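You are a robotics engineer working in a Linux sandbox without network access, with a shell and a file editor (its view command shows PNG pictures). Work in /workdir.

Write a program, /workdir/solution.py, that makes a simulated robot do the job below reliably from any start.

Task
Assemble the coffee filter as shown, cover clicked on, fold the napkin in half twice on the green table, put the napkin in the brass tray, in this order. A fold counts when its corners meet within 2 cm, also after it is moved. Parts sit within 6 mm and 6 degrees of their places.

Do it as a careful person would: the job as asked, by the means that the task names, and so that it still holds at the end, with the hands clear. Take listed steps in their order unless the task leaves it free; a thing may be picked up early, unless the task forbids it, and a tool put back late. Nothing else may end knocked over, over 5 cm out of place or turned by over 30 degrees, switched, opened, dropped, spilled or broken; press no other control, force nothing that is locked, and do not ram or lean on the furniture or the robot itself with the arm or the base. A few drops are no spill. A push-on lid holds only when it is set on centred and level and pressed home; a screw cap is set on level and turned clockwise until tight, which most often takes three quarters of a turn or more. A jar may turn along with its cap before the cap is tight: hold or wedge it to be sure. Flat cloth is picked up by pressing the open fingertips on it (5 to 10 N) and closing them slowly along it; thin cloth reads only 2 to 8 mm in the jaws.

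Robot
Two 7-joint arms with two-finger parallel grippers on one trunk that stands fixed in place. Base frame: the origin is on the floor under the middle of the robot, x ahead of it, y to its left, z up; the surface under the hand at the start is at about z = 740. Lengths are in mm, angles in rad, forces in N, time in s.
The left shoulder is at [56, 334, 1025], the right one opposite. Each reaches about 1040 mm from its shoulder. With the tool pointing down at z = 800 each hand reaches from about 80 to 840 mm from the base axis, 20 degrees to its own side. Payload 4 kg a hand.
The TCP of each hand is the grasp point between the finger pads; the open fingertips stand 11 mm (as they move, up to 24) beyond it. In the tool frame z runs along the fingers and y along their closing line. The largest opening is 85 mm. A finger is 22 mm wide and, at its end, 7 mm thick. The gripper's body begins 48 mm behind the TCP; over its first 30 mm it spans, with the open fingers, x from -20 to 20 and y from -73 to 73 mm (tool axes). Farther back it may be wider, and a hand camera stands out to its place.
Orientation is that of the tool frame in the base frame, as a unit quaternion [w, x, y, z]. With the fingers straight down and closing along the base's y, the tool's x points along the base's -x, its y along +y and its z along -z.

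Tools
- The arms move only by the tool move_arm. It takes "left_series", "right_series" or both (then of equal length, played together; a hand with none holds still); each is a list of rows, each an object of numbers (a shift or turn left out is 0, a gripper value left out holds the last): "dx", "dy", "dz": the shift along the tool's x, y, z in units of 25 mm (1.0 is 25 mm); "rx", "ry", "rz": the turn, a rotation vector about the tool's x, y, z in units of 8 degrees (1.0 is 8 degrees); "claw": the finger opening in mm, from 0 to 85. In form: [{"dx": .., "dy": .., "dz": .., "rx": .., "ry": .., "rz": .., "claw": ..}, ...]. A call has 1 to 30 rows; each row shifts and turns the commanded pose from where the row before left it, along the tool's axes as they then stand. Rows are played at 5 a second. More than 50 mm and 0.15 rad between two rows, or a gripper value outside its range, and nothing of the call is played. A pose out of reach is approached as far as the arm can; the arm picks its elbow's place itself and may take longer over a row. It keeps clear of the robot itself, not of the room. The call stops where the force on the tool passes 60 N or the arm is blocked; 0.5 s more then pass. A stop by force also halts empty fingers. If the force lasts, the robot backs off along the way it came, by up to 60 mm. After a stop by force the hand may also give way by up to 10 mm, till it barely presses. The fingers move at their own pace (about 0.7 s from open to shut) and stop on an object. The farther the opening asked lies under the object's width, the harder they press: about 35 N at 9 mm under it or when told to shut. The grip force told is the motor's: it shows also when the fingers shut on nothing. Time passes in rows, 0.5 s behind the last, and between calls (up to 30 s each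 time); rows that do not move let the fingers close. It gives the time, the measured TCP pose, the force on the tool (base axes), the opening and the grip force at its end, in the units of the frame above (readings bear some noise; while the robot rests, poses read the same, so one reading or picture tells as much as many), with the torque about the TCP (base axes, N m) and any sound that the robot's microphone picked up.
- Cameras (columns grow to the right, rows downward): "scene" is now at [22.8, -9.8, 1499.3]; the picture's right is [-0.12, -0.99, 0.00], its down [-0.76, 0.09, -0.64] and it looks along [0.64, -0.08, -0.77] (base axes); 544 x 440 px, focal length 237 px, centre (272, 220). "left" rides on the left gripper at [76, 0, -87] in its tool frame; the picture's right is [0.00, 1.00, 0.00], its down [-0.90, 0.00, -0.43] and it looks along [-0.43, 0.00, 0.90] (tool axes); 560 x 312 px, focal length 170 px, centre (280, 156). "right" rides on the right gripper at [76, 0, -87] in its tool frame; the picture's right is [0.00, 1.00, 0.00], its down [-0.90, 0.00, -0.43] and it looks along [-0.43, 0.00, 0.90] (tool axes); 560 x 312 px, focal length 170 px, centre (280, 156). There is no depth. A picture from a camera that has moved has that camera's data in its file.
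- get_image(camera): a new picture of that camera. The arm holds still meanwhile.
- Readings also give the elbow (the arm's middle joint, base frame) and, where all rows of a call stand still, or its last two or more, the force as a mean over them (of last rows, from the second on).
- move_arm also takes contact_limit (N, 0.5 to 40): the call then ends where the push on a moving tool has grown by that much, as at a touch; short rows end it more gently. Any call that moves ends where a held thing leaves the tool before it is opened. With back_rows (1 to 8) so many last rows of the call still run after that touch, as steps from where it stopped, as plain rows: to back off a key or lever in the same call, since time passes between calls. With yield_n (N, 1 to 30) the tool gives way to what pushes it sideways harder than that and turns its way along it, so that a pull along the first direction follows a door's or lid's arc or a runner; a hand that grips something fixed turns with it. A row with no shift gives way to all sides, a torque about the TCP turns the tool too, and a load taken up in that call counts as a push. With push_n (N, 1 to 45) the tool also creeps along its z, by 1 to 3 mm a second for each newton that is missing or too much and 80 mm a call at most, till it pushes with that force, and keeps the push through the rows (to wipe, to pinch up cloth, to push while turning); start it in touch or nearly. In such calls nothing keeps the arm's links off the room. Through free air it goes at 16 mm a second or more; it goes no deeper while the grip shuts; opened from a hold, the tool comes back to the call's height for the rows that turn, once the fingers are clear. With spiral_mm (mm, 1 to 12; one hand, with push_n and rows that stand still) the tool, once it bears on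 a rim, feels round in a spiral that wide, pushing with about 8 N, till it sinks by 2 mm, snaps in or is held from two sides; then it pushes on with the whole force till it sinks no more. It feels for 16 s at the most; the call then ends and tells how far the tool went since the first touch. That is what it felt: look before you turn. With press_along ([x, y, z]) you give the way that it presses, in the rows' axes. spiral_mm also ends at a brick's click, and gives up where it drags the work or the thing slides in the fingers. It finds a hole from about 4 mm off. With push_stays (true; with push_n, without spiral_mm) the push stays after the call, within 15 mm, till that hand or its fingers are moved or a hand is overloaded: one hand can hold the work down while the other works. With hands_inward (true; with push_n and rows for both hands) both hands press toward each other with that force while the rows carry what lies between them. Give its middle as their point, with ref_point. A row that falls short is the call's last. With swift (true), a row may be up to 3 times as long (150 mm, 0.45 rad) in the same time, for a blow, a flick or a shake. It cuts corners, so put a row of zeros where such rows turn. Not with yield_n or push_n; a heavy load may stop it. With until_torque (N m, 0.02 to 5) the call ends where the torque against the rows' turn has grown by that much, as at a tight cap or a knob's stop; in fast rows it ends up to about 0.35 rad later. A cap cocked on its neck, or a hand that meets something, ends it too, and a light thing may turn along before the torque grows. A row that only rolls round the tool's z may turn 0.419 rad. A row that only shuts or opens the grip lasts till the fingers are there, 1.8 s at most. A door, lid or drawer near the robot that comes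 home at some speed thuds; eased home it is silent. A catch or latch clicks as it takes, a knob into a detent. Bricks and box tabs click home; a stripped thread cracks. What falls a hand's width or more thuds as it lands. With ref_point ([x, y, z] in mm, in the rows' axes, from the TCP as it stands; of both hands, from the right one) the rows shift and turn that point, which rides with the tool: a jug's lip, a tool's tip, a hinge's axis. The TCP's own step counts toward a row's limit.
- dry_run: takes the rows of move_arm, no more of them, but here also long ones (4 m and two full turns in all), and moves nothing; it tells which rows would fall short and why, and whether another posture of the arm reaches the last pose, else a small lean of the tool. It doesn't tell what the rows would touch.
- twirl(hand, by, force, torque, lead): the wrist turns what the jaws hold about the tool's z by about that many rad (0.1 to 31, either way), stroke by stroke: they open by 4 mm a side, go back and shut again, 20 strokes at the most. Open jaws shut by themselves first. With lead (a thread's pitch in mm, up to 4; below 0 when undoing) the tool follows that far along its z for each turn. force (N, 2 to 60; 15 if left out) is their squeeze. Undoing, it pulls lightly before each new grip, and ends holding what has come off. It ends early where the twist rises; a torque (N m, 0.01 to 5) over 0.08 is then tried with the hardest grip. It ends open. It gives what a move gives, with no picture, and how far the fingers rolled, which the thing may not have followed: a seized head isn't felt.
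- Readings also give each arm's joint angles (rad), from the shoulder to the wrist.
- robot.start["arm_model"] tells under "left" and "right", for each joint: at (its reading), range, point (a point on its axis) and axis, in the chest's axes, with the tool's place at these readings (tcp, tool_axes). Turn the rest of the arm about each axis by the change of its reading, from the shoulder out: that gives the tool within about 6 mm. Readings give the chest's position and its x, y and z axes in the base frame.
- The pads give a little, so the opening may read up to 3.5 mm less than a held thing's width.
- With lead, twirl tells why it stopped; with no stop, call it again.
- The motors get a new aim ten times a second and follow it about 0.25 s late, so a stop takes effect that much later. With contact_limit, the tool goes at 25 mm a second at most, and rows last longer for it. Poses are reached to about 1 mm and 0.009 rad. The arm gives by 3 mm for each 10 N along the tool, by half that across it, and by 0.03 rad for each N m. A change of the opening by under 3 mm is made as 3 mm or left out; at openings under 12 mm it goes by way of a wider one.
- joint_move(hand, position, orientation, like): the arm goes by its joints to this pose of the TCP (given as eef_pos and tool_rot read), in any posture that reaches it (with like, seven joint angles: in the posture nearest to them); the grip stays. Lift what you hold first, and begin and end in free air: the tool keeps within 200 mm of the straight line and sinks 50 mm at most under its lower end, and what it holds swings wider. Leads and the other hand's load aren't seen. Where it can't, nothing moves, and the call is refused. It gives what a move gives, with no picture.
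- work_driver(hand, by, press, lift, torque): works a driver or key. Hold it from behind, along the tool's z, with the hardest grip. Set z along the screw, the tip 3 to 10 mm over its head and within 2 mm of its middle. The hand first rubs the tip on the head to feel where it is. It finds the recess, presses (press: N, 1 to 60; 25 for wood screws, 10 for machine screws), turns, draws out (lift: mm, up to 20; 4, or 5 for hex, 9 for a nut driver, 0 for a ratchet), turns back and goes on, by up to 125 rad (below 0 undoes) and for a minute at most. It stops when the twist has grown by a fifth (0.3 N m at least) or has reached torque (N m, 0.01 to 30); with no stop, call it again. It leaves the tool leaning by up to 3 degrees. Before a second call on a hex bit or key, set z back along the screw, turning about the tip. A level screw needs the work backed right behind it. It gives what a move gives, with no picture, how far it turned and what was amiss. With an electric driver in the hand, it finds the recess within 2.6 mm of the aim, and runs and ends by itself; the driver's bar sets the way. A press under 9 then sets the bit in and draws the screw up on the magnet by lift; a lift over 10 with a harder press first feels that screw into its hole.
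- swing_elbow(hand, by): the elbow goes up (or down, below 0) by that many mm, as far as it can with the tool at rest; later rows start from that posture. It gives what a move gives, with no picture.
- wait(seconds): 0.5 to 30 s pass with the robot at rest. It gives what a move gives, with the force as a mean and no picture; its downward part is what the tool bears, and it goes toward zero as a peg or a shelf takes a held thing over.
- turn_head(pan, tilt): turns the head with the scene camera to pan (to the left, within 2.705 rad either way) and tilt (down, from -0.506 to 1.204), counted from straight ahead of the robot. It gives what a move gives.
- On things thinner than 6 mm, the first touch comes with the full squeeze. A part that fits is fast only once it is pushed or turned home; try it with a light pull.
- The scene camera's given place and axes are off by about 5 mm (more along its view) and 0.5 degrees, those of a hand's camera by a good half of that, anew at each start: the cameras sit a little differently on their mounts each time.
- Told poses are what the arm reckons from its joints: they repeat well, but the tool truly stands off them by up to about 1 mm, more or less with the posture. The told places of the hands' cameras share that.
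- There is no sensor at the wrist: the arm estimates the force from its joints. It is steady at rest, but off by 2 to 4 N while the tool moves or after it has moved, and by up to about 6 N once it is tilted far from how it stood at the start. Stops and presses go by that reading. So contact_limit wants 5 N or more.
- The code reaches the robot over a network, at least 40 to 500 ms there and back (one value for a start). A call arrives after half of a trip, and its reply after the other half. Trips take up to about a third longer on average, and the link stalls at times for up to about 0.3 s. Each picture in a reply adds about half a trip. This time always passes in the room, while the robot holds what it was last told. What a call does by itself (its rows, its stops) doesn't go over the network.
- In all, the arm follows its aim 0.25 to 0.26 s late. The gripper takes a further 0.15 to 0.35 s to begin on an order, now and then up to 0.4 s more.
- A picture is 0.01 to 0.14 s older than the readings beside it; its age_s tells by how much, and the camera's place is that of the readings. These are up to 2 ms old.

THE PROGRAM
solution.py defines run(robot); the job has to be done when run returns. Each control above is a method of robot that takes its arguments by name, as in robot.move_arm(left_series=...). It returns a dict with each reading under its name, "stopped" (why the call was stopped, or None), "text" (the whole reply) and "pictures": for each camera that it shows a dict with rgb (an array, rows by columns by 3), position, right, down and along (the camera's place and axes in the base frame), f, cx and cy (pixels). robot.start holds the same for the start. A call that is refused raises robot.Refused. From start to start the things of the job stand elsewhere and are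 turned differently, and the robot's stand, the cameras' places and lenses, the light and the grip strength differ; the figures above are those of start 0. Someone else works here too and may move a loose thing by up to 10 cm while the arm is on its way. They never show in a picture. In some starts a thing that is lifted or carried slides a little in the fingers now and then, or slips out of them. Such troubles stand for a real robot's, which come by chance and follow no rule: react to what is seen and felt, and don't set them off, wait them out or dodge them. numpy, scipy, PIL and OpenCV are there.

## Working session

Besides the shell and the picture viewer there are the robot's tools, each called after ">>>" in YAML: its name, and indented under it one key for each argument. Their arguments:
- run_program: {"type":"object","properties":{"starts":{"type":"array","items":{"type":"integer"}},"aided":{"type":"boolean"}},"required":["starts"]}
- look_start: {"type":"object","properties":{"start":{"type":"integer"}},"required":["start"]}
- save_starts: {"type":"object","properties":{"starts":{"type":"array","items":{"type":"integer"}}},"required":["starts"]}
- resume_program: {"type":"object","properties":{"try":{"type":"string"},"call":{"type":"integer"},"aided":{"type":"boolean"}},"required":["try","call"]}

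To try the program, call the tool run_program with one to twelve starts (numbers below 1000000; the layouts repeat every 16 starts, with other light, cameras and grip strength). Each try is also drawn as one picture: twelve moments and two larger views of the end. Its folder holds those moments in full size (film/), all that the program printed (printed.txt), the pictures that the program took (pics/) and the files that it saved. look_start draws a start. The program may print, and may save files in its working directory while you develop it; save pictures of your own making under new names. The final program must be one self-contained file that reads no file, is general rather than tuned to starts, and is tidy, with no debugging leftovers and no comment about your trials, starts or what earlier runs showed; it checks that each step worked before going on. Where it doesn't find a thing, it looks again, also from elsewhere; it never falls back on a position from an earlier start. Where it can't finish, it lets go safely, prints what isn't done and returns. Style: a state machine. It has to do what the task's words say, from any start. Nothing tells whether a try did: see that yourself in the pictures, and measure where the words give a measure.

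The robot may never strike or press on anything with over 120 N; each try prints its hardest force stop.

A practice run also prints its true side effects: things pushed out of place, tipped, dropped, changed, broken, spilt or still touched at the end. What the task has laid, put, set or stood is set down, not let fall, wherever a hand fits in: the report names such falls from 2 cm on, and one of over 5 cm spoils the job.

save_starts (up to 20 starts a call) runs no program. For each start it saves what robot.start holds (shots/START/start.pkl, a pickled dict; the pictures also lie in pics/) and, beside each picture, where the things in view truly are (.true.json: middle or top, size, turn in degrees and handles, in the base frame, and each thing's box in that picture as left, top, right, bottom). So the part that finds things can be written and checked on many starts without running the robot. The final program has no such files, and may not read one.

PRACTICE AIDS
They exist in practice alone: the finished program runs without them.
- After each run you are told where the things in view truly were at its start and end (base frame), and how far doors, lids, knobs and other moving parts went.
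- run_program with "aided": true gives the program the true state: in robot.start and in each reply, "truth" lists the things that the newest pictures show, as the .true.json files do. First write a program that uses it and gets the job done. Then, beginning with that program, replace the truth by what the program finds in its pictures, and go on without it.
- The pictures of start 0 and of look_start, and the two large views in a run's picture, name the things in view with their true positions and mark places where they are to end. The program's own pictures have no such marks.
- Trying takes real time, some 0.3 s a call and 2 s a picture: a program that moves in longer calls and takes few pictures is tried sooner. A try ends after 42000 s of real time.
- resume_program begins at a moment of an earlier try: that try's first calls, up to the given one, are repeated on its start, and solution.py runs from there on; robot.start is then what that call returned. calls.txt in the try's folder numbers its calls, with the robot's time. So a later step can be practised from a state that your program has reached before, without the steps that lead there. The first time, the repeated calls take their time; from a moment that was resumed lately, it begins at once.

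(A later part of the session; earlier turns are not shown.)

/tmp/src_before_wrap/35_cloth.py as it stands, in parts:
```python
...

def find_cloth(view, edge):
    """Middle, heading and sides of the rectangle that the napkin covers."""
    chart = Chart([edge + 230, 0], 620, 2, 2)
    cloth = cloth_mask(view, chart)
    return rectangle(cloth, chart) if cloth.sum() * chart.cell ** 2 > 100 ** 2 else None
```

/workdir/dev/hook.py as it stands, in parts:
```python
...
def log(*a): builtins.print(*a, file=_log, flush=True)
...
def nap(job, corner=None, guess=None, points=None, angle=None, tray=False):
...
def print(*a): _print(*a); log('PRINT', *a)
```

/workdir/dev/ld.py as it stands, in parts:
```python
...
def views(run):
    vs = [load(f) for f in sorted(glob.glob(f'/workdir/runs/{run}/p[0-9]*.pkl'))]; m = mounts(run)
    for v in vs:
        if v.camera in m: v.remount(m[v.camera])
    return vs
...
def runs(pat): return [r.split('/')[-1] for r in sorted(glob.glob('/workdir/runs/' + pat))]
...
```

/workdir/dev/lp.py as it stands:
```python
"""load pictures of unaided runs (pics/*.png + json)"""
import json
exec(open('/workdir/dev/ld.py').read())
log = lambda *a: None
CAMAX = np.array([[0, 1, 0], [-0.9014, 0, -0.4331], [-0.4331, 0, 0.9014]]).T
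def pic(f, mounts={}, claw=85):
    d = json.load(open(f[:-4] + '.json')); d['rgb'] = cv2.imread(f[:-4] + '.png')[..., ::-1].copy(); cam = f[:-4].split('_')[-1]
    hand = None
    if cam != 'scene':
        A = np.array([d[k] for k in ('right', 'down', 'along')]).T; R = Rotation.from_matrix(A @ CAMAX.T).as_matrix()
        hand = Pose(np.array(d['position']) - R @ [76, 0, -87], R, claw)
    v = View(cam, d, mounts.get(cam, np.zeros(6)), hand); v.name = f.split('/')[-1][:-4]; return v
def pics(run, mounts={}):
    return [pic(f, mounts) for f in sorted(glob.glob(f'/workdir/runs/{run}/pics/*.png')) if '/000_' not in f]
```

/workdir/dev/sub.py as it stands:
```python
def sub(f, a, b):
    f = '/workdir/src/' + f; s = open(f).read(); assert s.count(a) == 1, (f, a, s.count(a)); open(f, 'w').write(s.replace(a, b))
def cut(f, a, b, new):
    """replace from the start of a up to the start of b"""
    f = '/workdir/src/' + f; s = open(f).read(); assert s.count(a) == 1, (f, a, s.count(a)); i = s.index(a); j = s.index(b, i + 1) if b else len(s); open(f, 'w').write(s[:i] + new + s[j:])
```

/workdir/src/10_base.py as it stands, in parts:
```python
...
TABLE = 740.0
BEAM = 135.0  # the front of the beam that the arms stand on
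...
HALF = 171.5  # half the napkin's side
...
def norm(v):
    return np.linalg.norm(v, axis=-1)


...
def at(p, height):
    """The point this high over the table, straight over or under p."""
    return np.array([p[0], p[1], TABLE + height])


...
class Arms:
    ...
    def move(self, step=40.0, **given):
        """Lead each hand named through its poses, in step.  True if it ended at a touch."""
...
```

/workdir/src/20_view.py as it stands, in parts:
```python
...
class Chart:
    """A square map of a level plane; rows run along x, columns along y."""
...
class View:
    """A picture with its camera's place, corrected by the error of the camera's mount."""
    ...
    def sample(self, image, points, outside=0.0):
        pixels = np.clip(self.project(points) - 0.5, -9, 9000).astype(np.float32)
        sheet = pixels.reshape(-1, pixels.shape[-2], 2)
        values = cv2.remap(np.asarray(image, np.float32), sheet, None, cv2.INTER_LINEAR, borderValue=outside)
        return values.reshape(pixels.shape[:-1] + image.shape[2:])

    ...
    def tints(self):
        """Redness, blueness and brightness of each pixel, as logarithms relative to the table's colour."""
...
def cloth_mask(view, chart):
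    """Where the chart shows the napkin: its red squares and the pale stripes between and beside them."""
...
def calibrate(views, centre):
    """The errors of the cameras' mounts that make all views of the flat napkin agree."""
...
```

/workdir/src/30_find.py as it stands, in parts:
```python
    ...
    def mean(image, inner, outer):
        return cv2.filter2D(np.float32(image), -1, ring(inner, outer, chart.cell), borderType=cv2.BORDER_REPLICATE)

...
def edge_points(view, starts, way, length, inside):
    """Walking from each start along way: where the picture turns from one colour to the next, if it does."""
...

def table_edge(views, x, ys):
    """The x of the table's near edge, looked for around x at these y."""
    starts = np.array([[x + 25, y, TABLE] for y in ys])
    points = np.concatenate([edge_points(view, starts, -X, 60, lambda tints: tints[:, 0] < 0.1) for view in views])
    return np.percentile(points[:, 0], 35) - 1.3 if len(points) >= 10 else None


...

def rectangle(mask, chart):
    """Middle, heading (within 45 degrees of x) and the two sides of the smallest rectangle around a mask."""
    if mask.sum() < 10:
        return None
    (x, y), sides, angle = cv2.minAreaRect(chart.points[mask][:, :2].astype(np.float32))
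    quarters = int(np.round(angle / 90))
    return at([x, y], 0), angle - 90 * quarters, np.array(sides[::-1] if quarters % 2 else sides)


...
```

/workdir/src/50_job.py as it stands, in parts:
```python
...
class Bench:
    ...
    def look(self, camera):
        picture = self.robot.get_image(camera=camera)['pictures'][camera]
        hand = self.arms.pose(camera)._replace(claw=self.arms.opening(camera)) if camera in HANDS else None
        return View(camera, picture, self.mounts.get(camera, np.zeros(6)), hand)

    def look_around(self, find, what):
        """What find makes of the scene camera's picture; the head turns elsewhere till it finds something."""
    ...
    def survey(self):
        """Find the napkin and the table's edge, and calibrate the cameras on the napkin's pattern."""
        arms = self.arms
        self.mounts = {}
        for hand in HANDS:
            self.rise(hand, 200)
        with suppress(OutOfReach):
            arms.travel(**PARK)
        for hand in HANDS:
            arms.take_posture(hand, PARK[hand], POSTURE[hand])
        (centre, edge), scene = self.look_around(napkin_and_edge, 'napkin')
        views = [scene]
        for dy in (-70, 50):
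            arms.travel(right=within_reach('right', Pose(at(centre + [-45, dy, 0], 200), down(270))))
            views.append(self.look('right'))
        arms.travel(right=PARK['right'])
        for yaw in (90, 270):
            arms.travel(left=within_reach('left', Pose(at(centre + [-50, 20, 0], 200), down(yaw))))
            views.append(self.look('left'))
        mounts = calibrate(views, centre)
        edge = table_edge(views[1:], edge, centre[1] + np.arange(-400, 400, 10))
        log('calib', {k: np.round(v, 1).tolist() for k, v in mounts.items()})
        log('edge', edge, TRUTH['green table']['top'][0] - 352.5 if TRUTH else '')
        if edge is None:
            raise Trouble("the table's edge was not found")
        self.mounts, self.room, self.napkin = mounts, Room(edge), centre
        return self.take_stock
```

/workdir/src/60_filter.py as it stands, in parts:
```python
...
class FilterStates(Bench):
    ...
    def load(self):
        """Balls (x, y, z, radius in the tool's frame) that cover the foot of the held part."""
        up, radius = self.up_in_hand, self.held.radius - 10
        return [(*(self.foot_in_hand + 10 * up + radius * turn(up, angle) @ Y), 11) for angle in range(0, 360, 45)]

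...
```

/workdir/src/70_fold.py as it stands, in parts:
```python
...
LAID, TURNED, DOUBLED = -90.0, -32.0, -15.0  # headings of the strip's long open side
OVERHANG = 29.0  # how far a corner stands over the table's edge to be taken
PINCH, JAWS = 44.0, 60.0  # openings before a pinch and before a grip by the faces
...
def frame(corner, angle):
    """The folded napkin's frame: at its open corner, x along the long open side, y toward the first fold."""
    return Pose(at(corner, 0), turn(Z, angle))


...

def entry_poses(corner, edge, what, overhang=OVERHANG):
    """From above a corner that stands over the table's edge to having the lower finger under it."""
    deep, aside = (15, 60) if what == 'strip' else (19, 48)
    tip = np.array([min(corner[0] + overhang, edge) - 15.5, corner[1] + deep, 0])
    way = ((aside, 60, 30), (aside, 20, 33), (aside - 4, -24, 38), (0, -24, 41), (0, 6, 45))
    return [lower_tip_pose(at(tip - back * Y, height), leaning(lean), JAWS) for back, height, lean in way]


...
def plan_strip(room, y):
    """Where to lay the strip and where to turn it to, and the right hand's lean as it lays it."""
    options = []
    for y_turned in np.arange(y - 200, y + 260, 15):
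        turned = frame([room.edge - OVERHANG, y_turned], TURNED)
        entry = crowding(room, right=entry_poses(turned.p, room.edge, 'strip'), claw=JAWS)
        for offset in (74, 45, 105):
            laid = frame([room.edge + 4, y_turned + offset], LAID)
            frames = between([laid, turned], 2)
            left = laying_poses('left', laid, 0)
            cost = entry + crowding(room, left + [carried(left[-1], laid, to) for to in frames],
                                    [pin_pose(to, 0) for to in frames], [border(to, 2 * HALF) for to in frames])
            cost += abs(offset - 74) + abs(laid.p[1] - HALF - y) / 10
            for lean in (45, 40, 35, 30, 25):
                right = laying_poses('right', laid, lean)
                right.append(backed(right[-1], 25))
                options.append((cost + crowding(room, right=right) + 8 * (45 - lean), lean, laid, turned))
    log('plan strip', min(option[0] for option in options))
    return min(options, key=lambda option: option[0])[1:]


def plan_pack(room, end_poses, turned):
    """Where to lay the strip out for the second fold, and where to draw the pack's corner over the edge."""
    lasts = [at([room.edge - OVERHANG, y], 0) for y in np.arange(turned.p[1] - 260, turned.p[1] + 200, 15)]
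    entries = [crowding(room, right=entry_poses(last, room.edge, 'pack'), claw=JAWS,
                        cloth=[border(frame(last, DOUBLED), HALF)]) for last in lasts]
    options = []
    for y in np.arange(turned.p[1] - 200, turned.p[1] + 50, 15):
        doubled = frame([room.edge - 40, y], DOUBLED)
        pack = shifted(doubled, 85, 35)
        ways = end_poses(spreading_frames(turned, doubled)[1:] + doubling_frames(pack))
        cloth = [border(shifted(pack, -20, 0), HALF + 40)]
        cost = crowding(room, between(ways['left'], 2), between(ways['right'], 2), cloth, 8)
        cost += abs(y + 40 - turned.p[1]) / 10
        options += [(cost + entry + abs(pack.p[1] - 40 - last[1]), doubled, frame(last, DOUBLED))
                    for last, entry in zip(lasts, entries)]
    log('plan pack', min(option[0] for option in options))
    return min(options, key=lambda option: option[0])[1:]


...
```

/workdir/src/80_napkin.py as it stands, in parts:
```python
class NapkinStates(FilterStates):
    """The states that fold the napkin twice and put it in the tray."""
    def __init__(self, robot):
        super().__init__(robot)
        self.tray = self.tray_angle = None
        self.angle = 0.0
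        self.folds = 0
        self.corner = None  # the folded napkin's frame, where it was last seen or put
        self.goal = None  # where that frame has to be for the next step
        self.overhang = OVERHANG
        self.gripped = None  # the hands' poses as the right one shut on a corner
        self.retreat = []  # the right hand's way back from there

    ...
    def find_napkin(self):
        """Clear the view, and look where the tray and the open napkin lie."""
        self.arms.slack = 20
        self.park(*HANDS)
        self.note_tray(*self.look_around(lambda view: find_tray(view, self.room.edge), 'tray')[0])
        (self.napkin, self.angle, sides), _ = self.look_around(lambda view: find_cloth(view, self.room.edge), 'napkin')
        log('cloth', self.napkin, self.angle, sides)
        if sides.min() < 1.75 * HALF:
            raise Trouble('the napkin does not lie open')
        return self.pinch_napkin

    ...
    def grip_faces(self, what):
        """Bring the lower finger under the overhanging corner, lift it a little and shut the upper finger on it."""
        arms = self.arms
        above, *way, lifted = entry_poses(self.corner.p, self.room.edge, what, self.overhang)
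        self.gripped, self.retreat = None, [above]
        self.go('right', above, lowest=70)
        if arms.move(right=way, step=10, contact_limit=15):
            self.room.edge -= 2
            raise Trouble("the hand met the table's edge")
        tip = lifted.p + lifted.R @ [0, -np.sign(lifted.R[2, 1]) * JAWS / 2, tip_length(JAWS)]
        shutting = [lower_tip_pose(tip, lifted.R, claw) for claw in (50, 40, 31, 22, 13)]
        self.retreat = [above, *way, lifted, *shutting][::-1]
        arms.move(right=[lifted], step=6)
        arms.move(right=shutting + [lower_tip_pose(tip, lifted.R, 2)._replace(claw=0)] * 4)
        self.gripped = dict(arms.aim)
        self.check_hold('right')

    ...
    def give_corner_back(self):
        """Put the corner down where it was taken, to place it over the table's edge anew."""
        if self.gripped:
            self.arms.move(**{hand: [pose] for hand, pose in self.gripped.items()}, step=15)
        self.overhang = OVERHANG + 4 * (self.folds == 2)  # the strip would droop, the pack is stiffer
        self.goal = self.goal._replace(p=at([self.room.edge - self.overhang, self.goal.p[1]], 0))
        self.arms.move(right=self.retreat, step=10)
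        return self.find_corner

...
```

View /tmp/s.png

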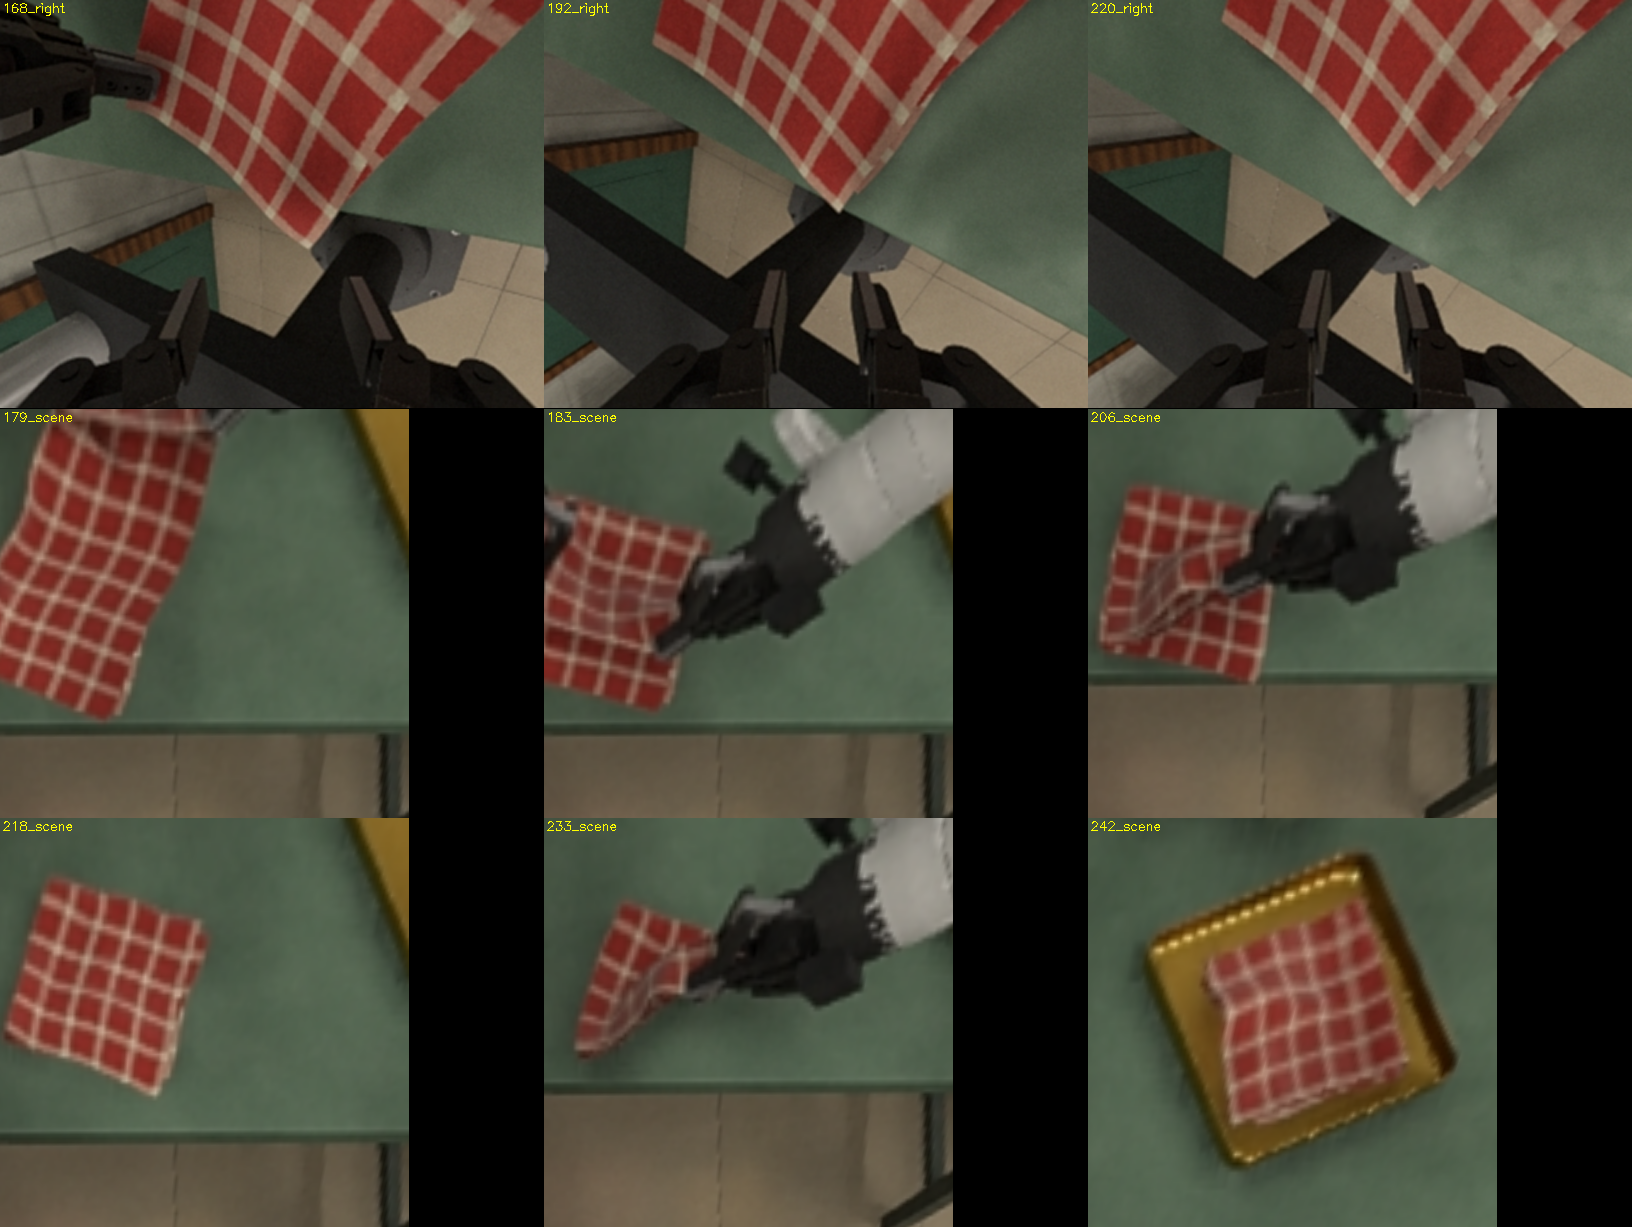

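```bash
cd /workdir && cp -r src /tmp/src_071 && python - <<'EOF'
exec(open('dev/sub.py').read())
import inspect
print(open('dev/sub.py').read())
EOF
ls -d runs/06[7-9]_* runs/07*_* | wc -l; nproc; python - <<'EOF'
import json,glob
for l in range(16):
    f=glob.glob(f'/workdir/shots/{l}/pics/*scene.true.json') or glob.glob(f'/workdir/shots/{l}/*scene*.true.json')
    t=json.load(open(f[0])); t=t if isinstance(t,list) else t.get('things',t)
    if l==0: print(str(t)[:900])
EOF
ls shots | tr '\n' ' '
```

```text
def sub(f, a, b):
    f = '/workdir/src/' + f; s = open(f).read(); assert s.count(a) == 1, (f, a, s.count(a)); open(f, 'w').write(s.replace(a, b))
def cut(f, a, b, new):
    """replace from the start of a up to the start of b"""
    f = '/workdir/src/' + f; s = open(f).read(); assert s.count(a) == 1, (f, a, s.count(a)); i = s.index(a); j = s.index(b, i + 1) if b else len(s); open(f, 'w').write(s[:i] + new + s[j:])

60
2
[{'name': 'drip saucer', 'centre': [560.0, 142.0, 746.0], 'size': [88.0, 88.0, 12.0], 'yaw': -93.0, 'tilt': 0, 'foot_top_z': [740.0, 752.0], 'box': [201, 234, 225, 254]}, {'name': 'filter pot', 'centre': [783.0, 162.0, 770.0], 'size': [54.0, 54.0, 60.0], 'yaw': 178.0, 'tilt': 0, 'foot_top_z': [740.0, 800.0], 'box': [201, 190, 217, 208]}, {'name': 'coffee chamber', 'centre': [506.0, 315.0, 773.0], 'size': [54.0, 54.0, 66.0], 'yaw': 84.0, 'tilt': 0, 'foot_top_z': [740.0, 806.0], 'box': [150, 246, 172, 269]}, {'name': 'plunger', 'centre': [662.0, 160.0, 756.0], 'size': [46.0, 46.0, 32.0], 'yaw': -167.0, 'tilt': 0, 'foot_top_z': [740.0, 772.0], 'box': [204, 219, 216, 229]}, {'name': 'filter cover', 'centre': [599.0, 378.0, 752.0], 'size': [61.0, 61.0, 25.0], 'yaw': -34.0, 'tilt': 0, 'foot_top_z': [740.0, 765.0], 'box': [143, 236, 160, 250]}, {'name':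 'napkin', 'centre': [642.0, -95.0, 740.0]
0 1 10 11 12 13 14 15 2 3 4 5 6 7 8 9 
```

```bash
cd /workdir && python - <<'EOF'
exec(open('dev/sub.py').read())
cut('30_find.py', 'def table_edge(', 'def rectangle(', '''def table_edge(views, napkin):
    """The x of the table's near edge, which lies between the robot and the napkin."""
    xs, ys = np.arange(BEAM, napkin[0] - HALF + 50, 2), napkin[1] + np.arange(-400, 400, 10)
    grid = np.array([[[x, y, TABLE] for y in ys] for x in xs])
    green = sum(view.sample(view.clear & (np.abs(view.tints[..., 0]) < 0.1), grid).sum(1) for view in views)
    seen = sum(view.sample(view.clear, grid).sum(1) for view in views)
    rough = 8 + np.argmax(np.convolve(green / (seen + 1), [1] * 8 + [-1] * 8, 'valid'))
    starts = grid[rough] + 16 * X
    points = np.concatenate([edge_points(view, starts, -X, 36, lambda tints: tints[:, 0] < 0.1) for view in views])
    return np.percentile(points[:, 0], 35) - 1.3 if len(points) >= 10 else None


''')
cut('35_cloth.py', 'def find_cloth(', None, '''def find_cloth(view):
    """Middle, heading and sides of the rectangle that the napkin covers."""
    chart = Chart([560, 0], 620, 2, 2)
    cloth = cloth_mask(view, chart)
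    return rectangle(cloth, chart) if cloth.sum() * chart.cell ** 2 > 100 ** 2 else None
''')
sub('50_job.py', "(centre, edge), scene = self.look_around(napkin_and_edge, 'napkin')", "(centre, _, _), scene = self.look_around(find_cloth, 'napkin')")
sub('50_job.py', "edge = table_edge(views[1:], edge, centre[1] + np.arange(-400, 400, 10))", "edge = table_edge(views[1:], centre)")
s = open('src/80_napkin.py').read()
assert s.count("lambda view: find_cloth(view, self.room.edge)") == 2
open('src/80_napkin.py', 'w').write(s.replace("lambda view: find_cloth(view, self.room.edge)", "find_cloth"))
EOF
cat >> dev/lp.py <<'EOF'
def truth(start): return {t['name']: t for t in json.load(open(glob.glob(f'/workdir/shots/{start % 16}/pics/*scene.true.json')[0]))}
def disturb(v, rng, k=1.0):
    """same view with another colour cast, grain, blur and mount error"""
    p = dict(v.picture); im = v.picture['rgb'].astype(np.float32)
    im = cv2.GaussianBlur(im, (0, 0), 1e-3 + k * rng.uniform(0, .7)) * np.exp(k * (rng.normal(0, .05, 3) + rng.normal(-.1, .2)))
    p['rgb'] = np.clip(im + rng.normal(0, k * rng.uniform(0, 3), im.shape), 0, 255).astype('u1')
    w = View(v.camera, p, np.zeros(6), v.hand); w.name = v.name; return w
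EOF
cat > /tmp/a.py <<'EOF'
exec(open('/workdir/dev/lp.py').read())
rng = np.random.default_rng(0); errs = []
for r in runs('06[89]_*') + runs('07*_*'):
    fs = [f for f in sorted(glob.glob(f'/workdir/runs/{r}/pics/*.png')) if '/000_' not in f][:5]
    v = [pic(f) for f in fs]
    if [x.camera for x in v] != ['scene', 'right', 'right', 'left', 'left']: print(r, 'skip'); continue
    e0 = truth(int(r.split('start')[1]))['green table']['top'][0] - 352.5; out = []
    for k in (0, 1):
        w = [disturb(x, rng) for x in v] if k else v
        try:
            c = find_cloth(w[0])[0]; calibrate(w, c); e = table_edge(w[1:], c); out.append(None if e is None else round(float(e - e0), 1))
        except Trouble as t: out.append(str(t))
    errs.append(out); print(r[2:].replace('_start', ':'), out, end='; ', flush=True)
EOF
time python /tmp/a.py
```

```text
Traceback (most recent call last):
  File "/tmp/a.py", line 7, in <module>
    e0 = truth(int(r.split('start')[1]))['green table']['top'][0] - 352.5; out = []
         ~~~~~^^^^^^^^^^^^^^^^^^^^^^^^^^
  File "<string>", line 15, in truth
TypeError: string indices must be integers, not 'str'

real	0m0.929s
user	0m1.007s
sys	0m0.081s
```

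```bash
cd /workdir && sed -i "s/\[0\]))}$/[0]))['things']}/" dev/lp.py && tail -9 dev/lp.py | head -2 && time python /tmp/a.py
```

```text
def pics(run, mounts={}):
    return [pic(f, mounts) for f in sorted(glob.glob(f'/workdir/runs/{run}/pics/*.png')) if '/000_' not in f]
8:100 [1.5, 1.8]; 8:101 [-0.4, -0.3]; 8:104 [-0.1, -0.0]; 8:109 [-0.6, -0.5]; 8:112 [-1.7, -1.4]; 8:114 [-0.5, -0.5]; 8:18 [-0.7, -0.7]; 8:23 [0.0, 0.1]; 8:24 [-0.7, -0.6]; 8:29 [-4.6, -4.7]; 8:30 [0.5, 0.4]; 8:31 [0.8, 0.6]; 9:100 [2.4, 2.4]; 9:101 [0.2, 0.3]; 9:104 [-0.0, -0.0]; 9:109 [-0.8, -0.8]; 9:32 [-1.3, -1.2]; 9:34 [-0.9, -1.1]; 9:35 [1.3, 1.3]; 9:36 [-0.0, -0.2]; 9:37 [-0.7, -0.8]; 9:38 [0.1, 0.2]; 9:39 [0.6, 0.8]; 9:43 [0.2, 0.1]; 0:1006 [0.2, 0.2]; 0:1014 [-0.4, 0.1]; 0:109 [0.3, 0.3]; 0:2006 [-0.3, -0.4]; 0:2013 [0.3, 0.5]; 0:3001 [1.2, 1.1]; 0:33 [-1.5, -1.3]; 0:40 [0.6, 0.7]; 0:41 [1.3, 1.3]; 0:42 [0.8, 0.8]; 0:44 [0.7, 0.8]; 0:47 [1.8, 1.6]; 1:5008 [-0.1, -0.1]; 1:5009 [-1.1, -1.0]; 1:5010 [0.8, 0.9]; 1:5011 [0.8, 0.8]; 1:5012 [1.0, 0.9]; 1:5013 [1.1, 1.1]; 1:5014 [-0.0, -0.0]; 1:5015 [-0.6, -0.6]; 1:5016 [-0.9, -0.8]; 1:5017 [-1.0, -1.1]; 1:5018 [0.1, -0.1]; 1:5019 [-0.3, -0.2]; 
real	3m52.957s
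user	4m41.079s
sys	0m1.446s
```

```bash
cd /workdir; grep NAP runs/069_start38/log.txt | cut -c1-170; echo; grep NAP runs/070_start40/log.txt | cut -c1-170
```

```text
NAP pinch_napkin:1459 pinch uv -1 142 | 4 -155 angle err 0.1
NAP pinch_napkin:1466 w [2.0, 2.0] 128 269 1 | 70 -71 1 | 363 -126 1 | 419 213 1 spread 459
NAP pinch_napkin:1470 w [2.0, 2.0] 144 266 1 | 84 -72 1 | 350 -124 1 | 405 215 1 spread 441
NAP lay_strip:1496 w [2.0, 2.0] -27 196 -37 | -28 -147 -40 | -24 -155 -38 | -25 188 -36 spread 351
NAP lay_strip:1498 w [2.0, 2.0] 1 197 2 | -1 -147 2 | 0 -153 1 | 5 189 1 spread 350
NAP turn_strip:1516 in seen frame -6 -5 -5 | 338 9 2 | 342 11 1 | -1 1 -5 seen -25 117 ang -34 vs guess 3 -1 spread 348
NAP grip_faces:1542 w [2.0, 2.0] -20 113 25 | 256 -63 2 | 263 -64 1 | -17 118 19 spread 334
NAP grip_strip:1575 w [2.0, 2.0] -6 105 89 | 252 -60 2 | 259 -61 1 | -4 110 83 spread 324
NAP double_strip:1585 w [2.0, 2.0] -53 127 357 | -46 166 29 | -50 166 25 | -57 133 352 spread 334
NAP double_strip:1585 w [2.0, 2.0] -55 127 252 | -29 162 -76 | -38 163 -80 | -58 133 247 spread 334
NAP double_strip:1585 w [2.0, 2.0] 203 63 129 | 7 147 1 | 2 150 1 | 203 69 124 spread 253
NAP double_strip:1587 in seen frame 223 1 129 | 9 3 1 | 4 4 1 | 220 6 124 seen -2 148 ang -23 vs guess -8 -4 spread 253
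NAP double_strip:1589 w [2.0, 2.0] 101 127 131 | 20 139 1 | 15 142 1 | 101 132 125 spread 156
NAP double_strip:1591 in seen frame 91 10 131 | 10 2 1 | 4 3 1 | 89 16 125 seen 10 140 ang -15 vs guess 5 -2 spread 156
NAP double_strip:1589 w [2.0, 2.0] 45 137 68 | 20 139 1 | 15 142 1 | 46 142 63 spread 73
NAP double_strip:1591 in seen frame 35 7 68 | 10 3 1 | 4 5 1 | 35 12 63 seen 10 138 ang -13 vs guess -5 -2 spread 73
NAP double_strip:1592 w [2.0, 2.0] 12 143 27 | 19 139 1 | 14 142 1 | 14 149 21 spread 27
NAP draw_pack:1615 in seen frame 3 -3 2 | 17 1 1 | 11 3 1 | 5 4 1 seen 2 142 ang -16 vs guess -9 2 spread 14
NAP grip_faces:1542 w [85.3, 2.4] -17 96 28 | -9 91 0 | -10 101 21 | -16 102 21 spread 29
NAP find_corner:1525 w [85.3, 85.3] -23 91 5 | -13 89 0 | -15 96 0 | -21 98 2 spread 12
NAP find_corner:1525 w [85.3, 85.3] -23 91 5 | -13 89 0 | -15 96 0 | -21 98 2 spread 12
NAP find_corner:1525 w [85.3, 85.3] -23 91 5 | -13 89 0 | -15 96 0 | -21 98 2 spread 12
NAP find_corner:1525 w [85.3, 85.3] -23 91 5 | -13 89 0 | -15 96 0 | -21 98 2 spread 12
NAP find_corner:1525 w [85.3, 85.3] -23 91 5 | -13 89 0 | -15 96 0 | -21 98 2 spread 12
NAP find_corner:1525 w [85.3, 85.3] -23 91 5 | -13 89 0 | -15 96 0 | -21 98 2 spread 12
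NAP find_corner:1525 w [85.3, 85.3] -23 91 5 | -13 89 0 | -15 96 0 | -21 98 2 spread 12
NAP find_corner:1525 w [85.3, 85.3] -23 91 5 | -13 89 0 | -15 96 0 | -21 98 2 spread 12
NAP find_corner:1525 w [85.3, 85.3] -23 91 5 | -13 89 0 | -15 96 0 | -21 98 2 spread 12
NAP find_corner:1525 w [85.3, 85.3] -23 91 5 | -13 89 0 | -15 96 0 | -21 98 2 spread 12
NAP find_corner:1525 w [85.3, 85.3] -23 91 5 | -13 89 0 | -15 96 0 | -21 98 2 spread 12
NAP find_corner:1525 w [85.3, 85.3] -23 91 5 | -13 89 0 | -15 96 0 | -21 98 2 spread 12
NAP find_corner:1525 w [85.3, 85.3] -23 91 5 | -13 89 0 | -15 96 0 | -21 98 2 spread 12
NAP find_corner:1525 w [85.3, 85.3] -23 91 5 | -13 89 0 | -15 96 0 | -21 98 2 spread 12
NAP find_corner:1525 w [85.3, 85.3] -23 91 5 | -13 89 0 | -15 96 0 | -21 98 2 spread 12
NAP find_corner:1525 w [85.3, 85.3] -23 91 5 | -13 89 0 | -15 96 0 | -21 98 2 spread 12
NAP find_corner:1525 w [85.3, 85.3] -23 91 5 | -13 89 0 | -15 96 0 | -21 98 2 spread 12
NAP find_corner:1525 w [85.3, 85.3] -23 91 5 | -13 89 0 | -15 96 0 | -21 98 2 spread 12
NAP find_corner:1525 w [85.3, 85.3] -23 91 5 | -13 89 0 | -15 96 0 | -21 98 2 spread 12
NAP find_corner:1525 w [85.3, 85.3] -23 91 5 | -13 89 0 | -15 96 0 | -21 98 2 spread 12
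NAP find_corner:1525 w [85.3, 85.3] -23 91 5 | -13 89 0 | -15 96 0 | -21 98 2 spread 12
NAP find_corner:1525 w [85.3, 85.3] -23 91 5 | -13 89 0 | -15 96 0 | -21 98 2 spread 12
NAP find_corner:1525 w [85.3, 85.3] -23 91 5 | -13 89 0 | -15 96 0 | -21 98 2 spread 12
NAP find_corner:1525 w [85.3, 85.3] -23 91 5 | -13 89 0 | -15 96 0 | -21 98 2 spread 12
NAP find_corner:1525 w [85.3, 85.3] -23 91 5 | -13 89 0 | -15 96 0 | -21 98 2 spread 12
NAP find_corner:1525 w [85.3, 85.3] -23 91 5 | -13 89 0 | -15 96 0 | -21 98 2 spread 12
NAP find_corner:1525 w [85.3, 85.3] -23 91 5 | -13 89 0 | -15 96 0 | -21 98 2 spread 12
NAP find_corner:1525 w [85.3, 85.3] -23 91 5 | -13 89 0 | -15 96 0 | -21 98 2 spread 12

NAP pinch_napkin:1463 pinch uv -2 142 | 3 -155 angle err 0.0
NAP pinch_napkin:1470 w [2.1, 2.1] 38 247 1 | 82 -94 1 | 380 -61 1 | 333 280 1 spread 460
NAP pinch_napkin:1474 w [2.1, 2.1] 51 251 1 | 91 -91 1 | 366 -62 1 | 316 278 1 spread 444
NAP lay_strip:1500 w [2.1, 2.1] -34 235 -36 | -46 -107 -38 | -36 -115 -36 | -32 224 -34 spread 350
NAP lay_strip:1502 w [2.1, 2.1] 2 234 1 | 3 -110 2 | 4 -116 1 | 6 225 1 spread 350
NAP turn_strip:1520 in seen frame -6 -5 -5 | 337 14 2 | 343 16 1 | 1 1 -5 seen -28 156 ang -34 vs guess 2 1 spread 349
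NAP grip_faces:1549 w [2.1, 2.1] -15 151 29 | 259 -22 2 | 264 -23 1 | -16 157 23 spread 333
NAP grip_strip:1579 w [2.1, 2.1] -2 143 93 | 254 -18 2 | 260 -20 1 | -3 149 87 spread 324
NAP double_strip:1589 w [2.1, 2.1] -64 124 358 | -58 174 29 | -61 164 28 | -72 128 355 spread 332
NAP double_strip:1589 w [2.1, 2.1] -65 124 253 | -39 173 -77 | -43 164 -77 | -72 128 250 spread 334
NAP double_strip:1589 w [2.1, 2.1] 212 56 133 | 11 149 1 | 10 146 2 | 207 61 128 spread 257
NAP double_strip:1591 in seen frame 224 0 133 | 2 6 1 | 3 3 2 | 217 3 128 seen 6 144 ang -23 vs guess 0 1 spread 257
NAP double_strip:1593 w [2.1, 2.1] 122 120 134 | 29 138 1 | 27 136 2 | 118 126 129 spread 163
NAP double_strip:1595 in seen frame 98 9 134 | 5 5 1 | 3 2 2 | 93 14 129 seen 23 134 ang -13 vs guess 9 -2 spread 162
NAP double_strip:1593 w [2.1, 2.1] 69 130 72 | 29 138 1 | 27 136 2 | 67 135 66 spread 81
NAP double_strip:1595 in seen frame 45 6 73 | 4 6 1 | 2 3 2 | 41 10 66 seen 24 133 ang -12 vs guess -4 -1 spread 82
NAP double_strip:1596 w [2.1, 2.1] 38 137 31 | 25 139 1 | 24 136 2 | 36 142 24 spread 32
NAP draw_pack:1619 in seen frame 6 -3 4 | 0 6 1 | 0 3 2 | 3 7 3 seen 23 132 ang -11 vs guess 0 -1 spread 11
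NAP grip_faces:1549 w [85.1, 2.9] -21 90 30 | -23 100 18 | -25 98 22 | -22 99 21 spread 15
NAP grip_pack:1633 w [85.1, 2.9] 96 169 288 | 94 178 276 | 92 176 279 | 96 177 279 spread 15
NAP carry_pack:1642 w [85.1, 2.9] 333 -260 288 | 331 -250 276 | 330 -253 279 | 333 -252 279 spread 15
NAP carry_pack:1650 w [85.1, 2.9] 100 -333 36 | 99 -323 24 | 97 -325 27 | 101 -324 27 spread 15
NAP END -80 -84 6 | -89 -70 5 | -87 -75 5 | -84 -72 6 spread 16 top 31.0
```

```bash
cd /workdir && cat > dev/stat.py <<'EOF'
"""python dev/stat.py RUNPAT.. : offsets of the four corners at the stages of the fold (aided dev runs)"""
import glob, re, sys, numpy as np
def C(l):
    m = re.search(r'((?:-?\d+ -?\d+ -?\d+ \| ){3}-?\d+ -?\d+ -?\d+)', l); return np.array([[int(x) for x in q.split()] for q in m[1].split('|')], float)
def rot(a): a = np.radians(a); return np.array([[np.cos(a), -np.sin(a)], [np.sin(a), np.cos(a)]])
f2 = lambda v: '%3d,%3d' % tuple(np.round(v[:2]))
print('run          ang | turned A(0-3) B(1-2) | hang B | laid B(1-2)  | pack 0-2  1-2  3-2  2-seen | w grip | end 0-2 1-2 3-2 sp')
for pat in sys.argv[1:]:
  for d in sorted(glob.glob(f'/workdir/runs/{pat}/log.txt')):
    L = [l for l in open(d) if l.startswith('NAP')]
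    g = lambda k, e='': [l for l in L if l.startswith('NAP ' + k) and e in l]
    if not g('draw_pack', 'seen frame'): continue
    T = C(g('turn_strip', 'seen frame')[-1]); H = C(g('double_strip', ' w ')[1]); B = C(g('double_strip', 'seen frame')[-1]); P = C(g('draw_pack', 'seen frame')[0])
    ang = re.search(r'ang (-?\d+)', g('double_strip', 'seen frame')[0])[1]
    E = C(g('END')[-1]) if g('END') else None
    if E is not None:
        m = E.mean(0); a = {(-1, -1): 0, (-1, 1): -90, (1, -1): 90, (1, 1): 180}[tuple(np.sign(m[:2]).astype(int))]; E = E[:, :2] @ rot(a)
    w = re.search(r', ([\d.]+)\]', g('grip_faces')[-1])[1]
    print('%-12s %4s | %s %s | %3d,%3d | %s | %s %s %s %s | %s | %s' % (d.split('/')[-2].replace('_start', ':'), ang, f2(T[0] - T[3]), f2(T[1] - T[2]), (H[1] - H[2])[2] * -1, (H[1] - H[2])[1], f2(B[1] - B[2]),
          f2(P[0] - P[2]), f2(P[1] - P[2]), f2(P[3] - P[2]), f2(P[2]), w, '' if E is None else '%s %s %s %d' % (f2(E[0] - E[2]), f2(E[1] - E[2]), f2(E[3] - E[2]), max(np.linalg.norm(p - q) for p in E for q in E))))
EOF
python dev/stat.py '068_*' '069_*' '070_*'
```

```text
run          ang | turned A(0-3) B(1-2) | hang B | laid B(1-2)  | pack 0-2  1-2  3-2  2-seen | w grip | end 0-2 1-2 3-2 sp
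068:18        -23 |  -7, -3  -6, -2 |  -3, -3 |   5,  0 |   3, -7   6, -1   3,  0   2,  4 | 2.8 |   3,-11   8, -5   2, -1 11
068:23        -23 |  -6, -2  -6, -3 |  -1,  4 |   5,  0 |   2, -7   5, -1   3, -1   1,  4 | 2.8 |   1, -8 -10, 10   0,  1 21
068:24        -21 |  -9, -6  -6, -1 |  -4,  1 |   6, -1 |  -5,  0   5,  0   1,  5   7,  2 | 2.7 |  -5, -3   4, -6   2,  2 9
068:29        -23 |  -6, -7  -5, -4 |  -1, -2 |   3,  0 |  -2,-12   3, -1  -3, -2   3, 10 | 4.0 |   1,-16   4, -1   2, -5 16
068:30        -21 |  -7, -6  -5, -2 |  -5,  0 |   6, -3 |  -9, -2   6, -2  -4,  4  11,  6 | 2.8 |  -6, -3   2, -5  -3,  5 11
068:31        -25 |  -6, -8  -4, -2 |  -2,  0 |   4, -3 |   2,-10   3, -2   2, -1   0,  9 | 2.9 |   2,-13  -2,  3   2, -2 16
069:100       -22 |  -6, -7  -5, -4 |  -4, -1 |   4, -2 |  -5, -3   6, -1  -2,  3   8,  3 | 2.7 |  -4, -5   2,  0  -2,  4 9
069:101       -23 |  -6, -4  -6, -2 |  -5, -1 |   5,  0 |  -6, -1   5, -1  -3,  3   7,  2 | 2.7 |  -6, -3   5, -2  -3,  4 11
069:104       -20 |  -9, -7  -5, -1 |  -5,  2 |   6, -1 |  -3, -2   7,  0   1,  4   5,  1 | 2.7 |  -3, -5   5, -2  -1,  3 8
069:32        -23 |  -7, -4  -5, -3 |  -4,  1 |   7,  0 |  -7, -4   7, -1  -4,  3   8,  4 | 2.3 |  -5, -6   6, -3  -5,  0 11
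069:34        -23 |  -6, -6  -4, -2 |  -4,  0 |   5, -1 |  -5, -7   7, -2  -1,  1   8,  6 | 2.5 |  -2, -8   6, -1  -2,  2 10
069:35        -23 |  -7, -5  -5, -3 |  -4,  1 |   4, -1 |   0, -1   6, -1   2,  4   3,  3 | 2.8 |  -1, -4   4, -1   1,  4 8
069:36        -22 |  -7, -6  -5, -2 |  -1,  2 |   3,  1 |  -1, -3   3,  1  -1,  4   6,  1 | 2.9 |  -3, -5   2,  0  -1,  4 9
069:37        -20 |  -7, -4  -6, -2 |  -4,  2 |   5, -2 |  -2, -5   5, -2  -2,  3   3,  3 | 2.9 |  -4, -5   2, -3  -1,  3 8
069:38        -23 |  -5, -6  -4, -2 |  -4, -1 |   6, -2 |  -8, -6   6, -2  -6,  1  11,  3 | 2.4 | 
069:39        -21 |  -6, -7  -5, -3 |  -2,  5 |   2,  1 |   3, -5   1,  2   0,  5   0,  2 | 2.8 |   1, -8   1,  0  -1,  3 11
069:43        -21 |  -5, -4  -6, -1 |  -4,  2 |   5,  0 |  -6,  0   5, -1  -3,  6   8,  4 | 2.7 |  -8, -1   4, -2  -3,  4 12
070:1006      -17 |  -5, -5  -5, -2 |  -3,  5 |   4,  2 |  -9, -2   3,  3  -5,  3  10,  0 | 2.8 |  -8, -4   1,  1  -9,  2 10
070:1014      -21 |  -5, -8  -4, -1 |  -5, -6 |   5, -1 |  -1, -3   5, -1   3,  3   5,  3 | 2.7 |  -3, -3   4,  0   3,  3 8
070:109       -23 |  -5, -7  -6, -3 |  -4, -2 |   5, -2 |   4, -4   5, -1   6,  6   2,  4 | 2.7 |   4, -5   1, -4   4,  6 11
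070:2006      -24 |  -5, -4  -5, -2 |  -3,  2 |   5, -1 |   4, -6   4, -1   6,  0   2,  5 | 3.0 |   8, -8   6, -6   8,  0 11
070:2013      -21 |  -5, -6  -5, -2 |  -5,  0 |   5, -2 |  -2, -1   6, -1   2,  5   4,  4 | 2.8 |   6, -4   2, -2   5,  5 9
070:33        -22 |  -6, -5  -6, -2 |  -3,  2 |   6, -1 |  -2, -7   5,  0   2, -1   5,  6 | 2.7 |  -3, -9   7, -2   2, -2 12
070:40        -23 |  -7, -6  -6, -2 |   0,  9 |   2,  3 |   6, -6   0,  3   3,  4   0,  3 | 2.9 |   7, -9  -2,  5   3,  3 16
070:41        -23 |  -6, -5  -6, -1 |  -3,  2 |   5,  0 |   5, -2   4,  1   7,  5   4,  1 | 2.9 |   4, -3   4, -1   5,  4 7
070:42        -17 |  -5, -6  -4, -3 |  -1,  0 |   2,  0 |  -8, -1   2,  1  -4,  5  10,  3 | 2.8 |  -9,  1   1,  4  -5,  6 10
070:44        -23 |  -6, -6  -5, -3 |  -3, -4 |   5, -1 |   5, -6   6, -1   9,  0   3,  6 | 2.9 |   6, -9   5, -2   7, -1 10
070:47        -23 |  -5, -7  -4, -3 |  -3,  1 |   3, -2 |   2, -4   5, -3   4,  4   1,  3 | 2.8 |   2, -4   1, -3   2,  5 9
```

```bash
cd /workdir && python - <<'EOF'
exec(open('dev/sub.py').read())
sub('70_fold.py', "OVERHANG = 29.0  # how far a corner stands over the table's edge to be taken",
    "OVERHANG = {'strip': 29.0, 'pack': 36.0}  # how far a corner stands over the table's edge to be taken")
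cut('70_fold.py', "def entry_poses(", "    way = ((aside, 60, 30)", '''def entry_poses(corner, edge, what):
    """From above a corner that stands over the table's edge to having the lower finger under it."""
    deep, aside, near = (15, 60, min(corner[0] + OVERHANG[what], edge)) if what == 'strip' else (19, 48, edge)
    tip = np.array([near - 15.5, corner[1] + deep, 0])
''')
sub('70_fold.py', "frame([room.edge - OVERHANG, y_turned], TURNED)", "frame([room.edge - OVERHANG['strip'], y_turned], TURNED)")
sub('70_fold.py', "at([room.edge - OVERHANG, y], 0)", "at([room.edge - OVERHANG['pack'], y], 0)")
sub('80_napkin.py', "        self.overhang = OVERHANG\n", "")
sub('80_napkin.py', "self.room.edge, what, self.overhang)", "self.room.edge, what)")
cut('80_napkin.py', "        self.overhang = OVERHANG + 4", "        self.arms.move(right=self.retreat", '''        overhang = OVERHANG['strip'] if self.folds == 1 else OVERHANG['pack'] + 3  # the strip would droop with more
        self.goal = self.goal._replace(p=at([self.room.edge - overhang, self.goal.p[1]], 0))
''')
EOF
cat > dev/x6.py <<'EOF'

# ---- experiment: pack overhang by start number
import os
_s = int(re.search(r'start(\d+)', os.getcwd() + ' start0')[1])
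OVERHANG['pack'] = {6: 33.0, 7: 37.0, 8: 41.0}.get(_s // 1000, OVERHANG['pack']); log('pack overhang', OVERHANG['pack'])
_gf = NapkinStates.grip_faces
def grip_faces(self, what):
    if what == 'pack': self.look('right'); nap(self)
    _gf(self, what)
    if what == 'pack': self.look('right')
NapkinStates.grip_faces = grip_faces
EOF
head -8 dev/x5.py; dev/dev.sh x6 && python dev/mock.py 063_start1 | tail -2
```

```text
import os as _os
_S = int(_os.getcwd().split('start')[-1]) if 'start' in _os.getcwd() else 0
_TOPPLE = _S >= 100 and _S < 1000
class _End(BaseException): pass
if _TOPPLE:
    _rng = np.random.default_rng(_S); _left = [[POT, CHAMBER][_S % 2]]; _fetch = FilterStates.fetch_part
    def fetch_part(self):
check_tray: the napkin does not lie folded
Not done: the napkin is not seen lying folded in the tray
```

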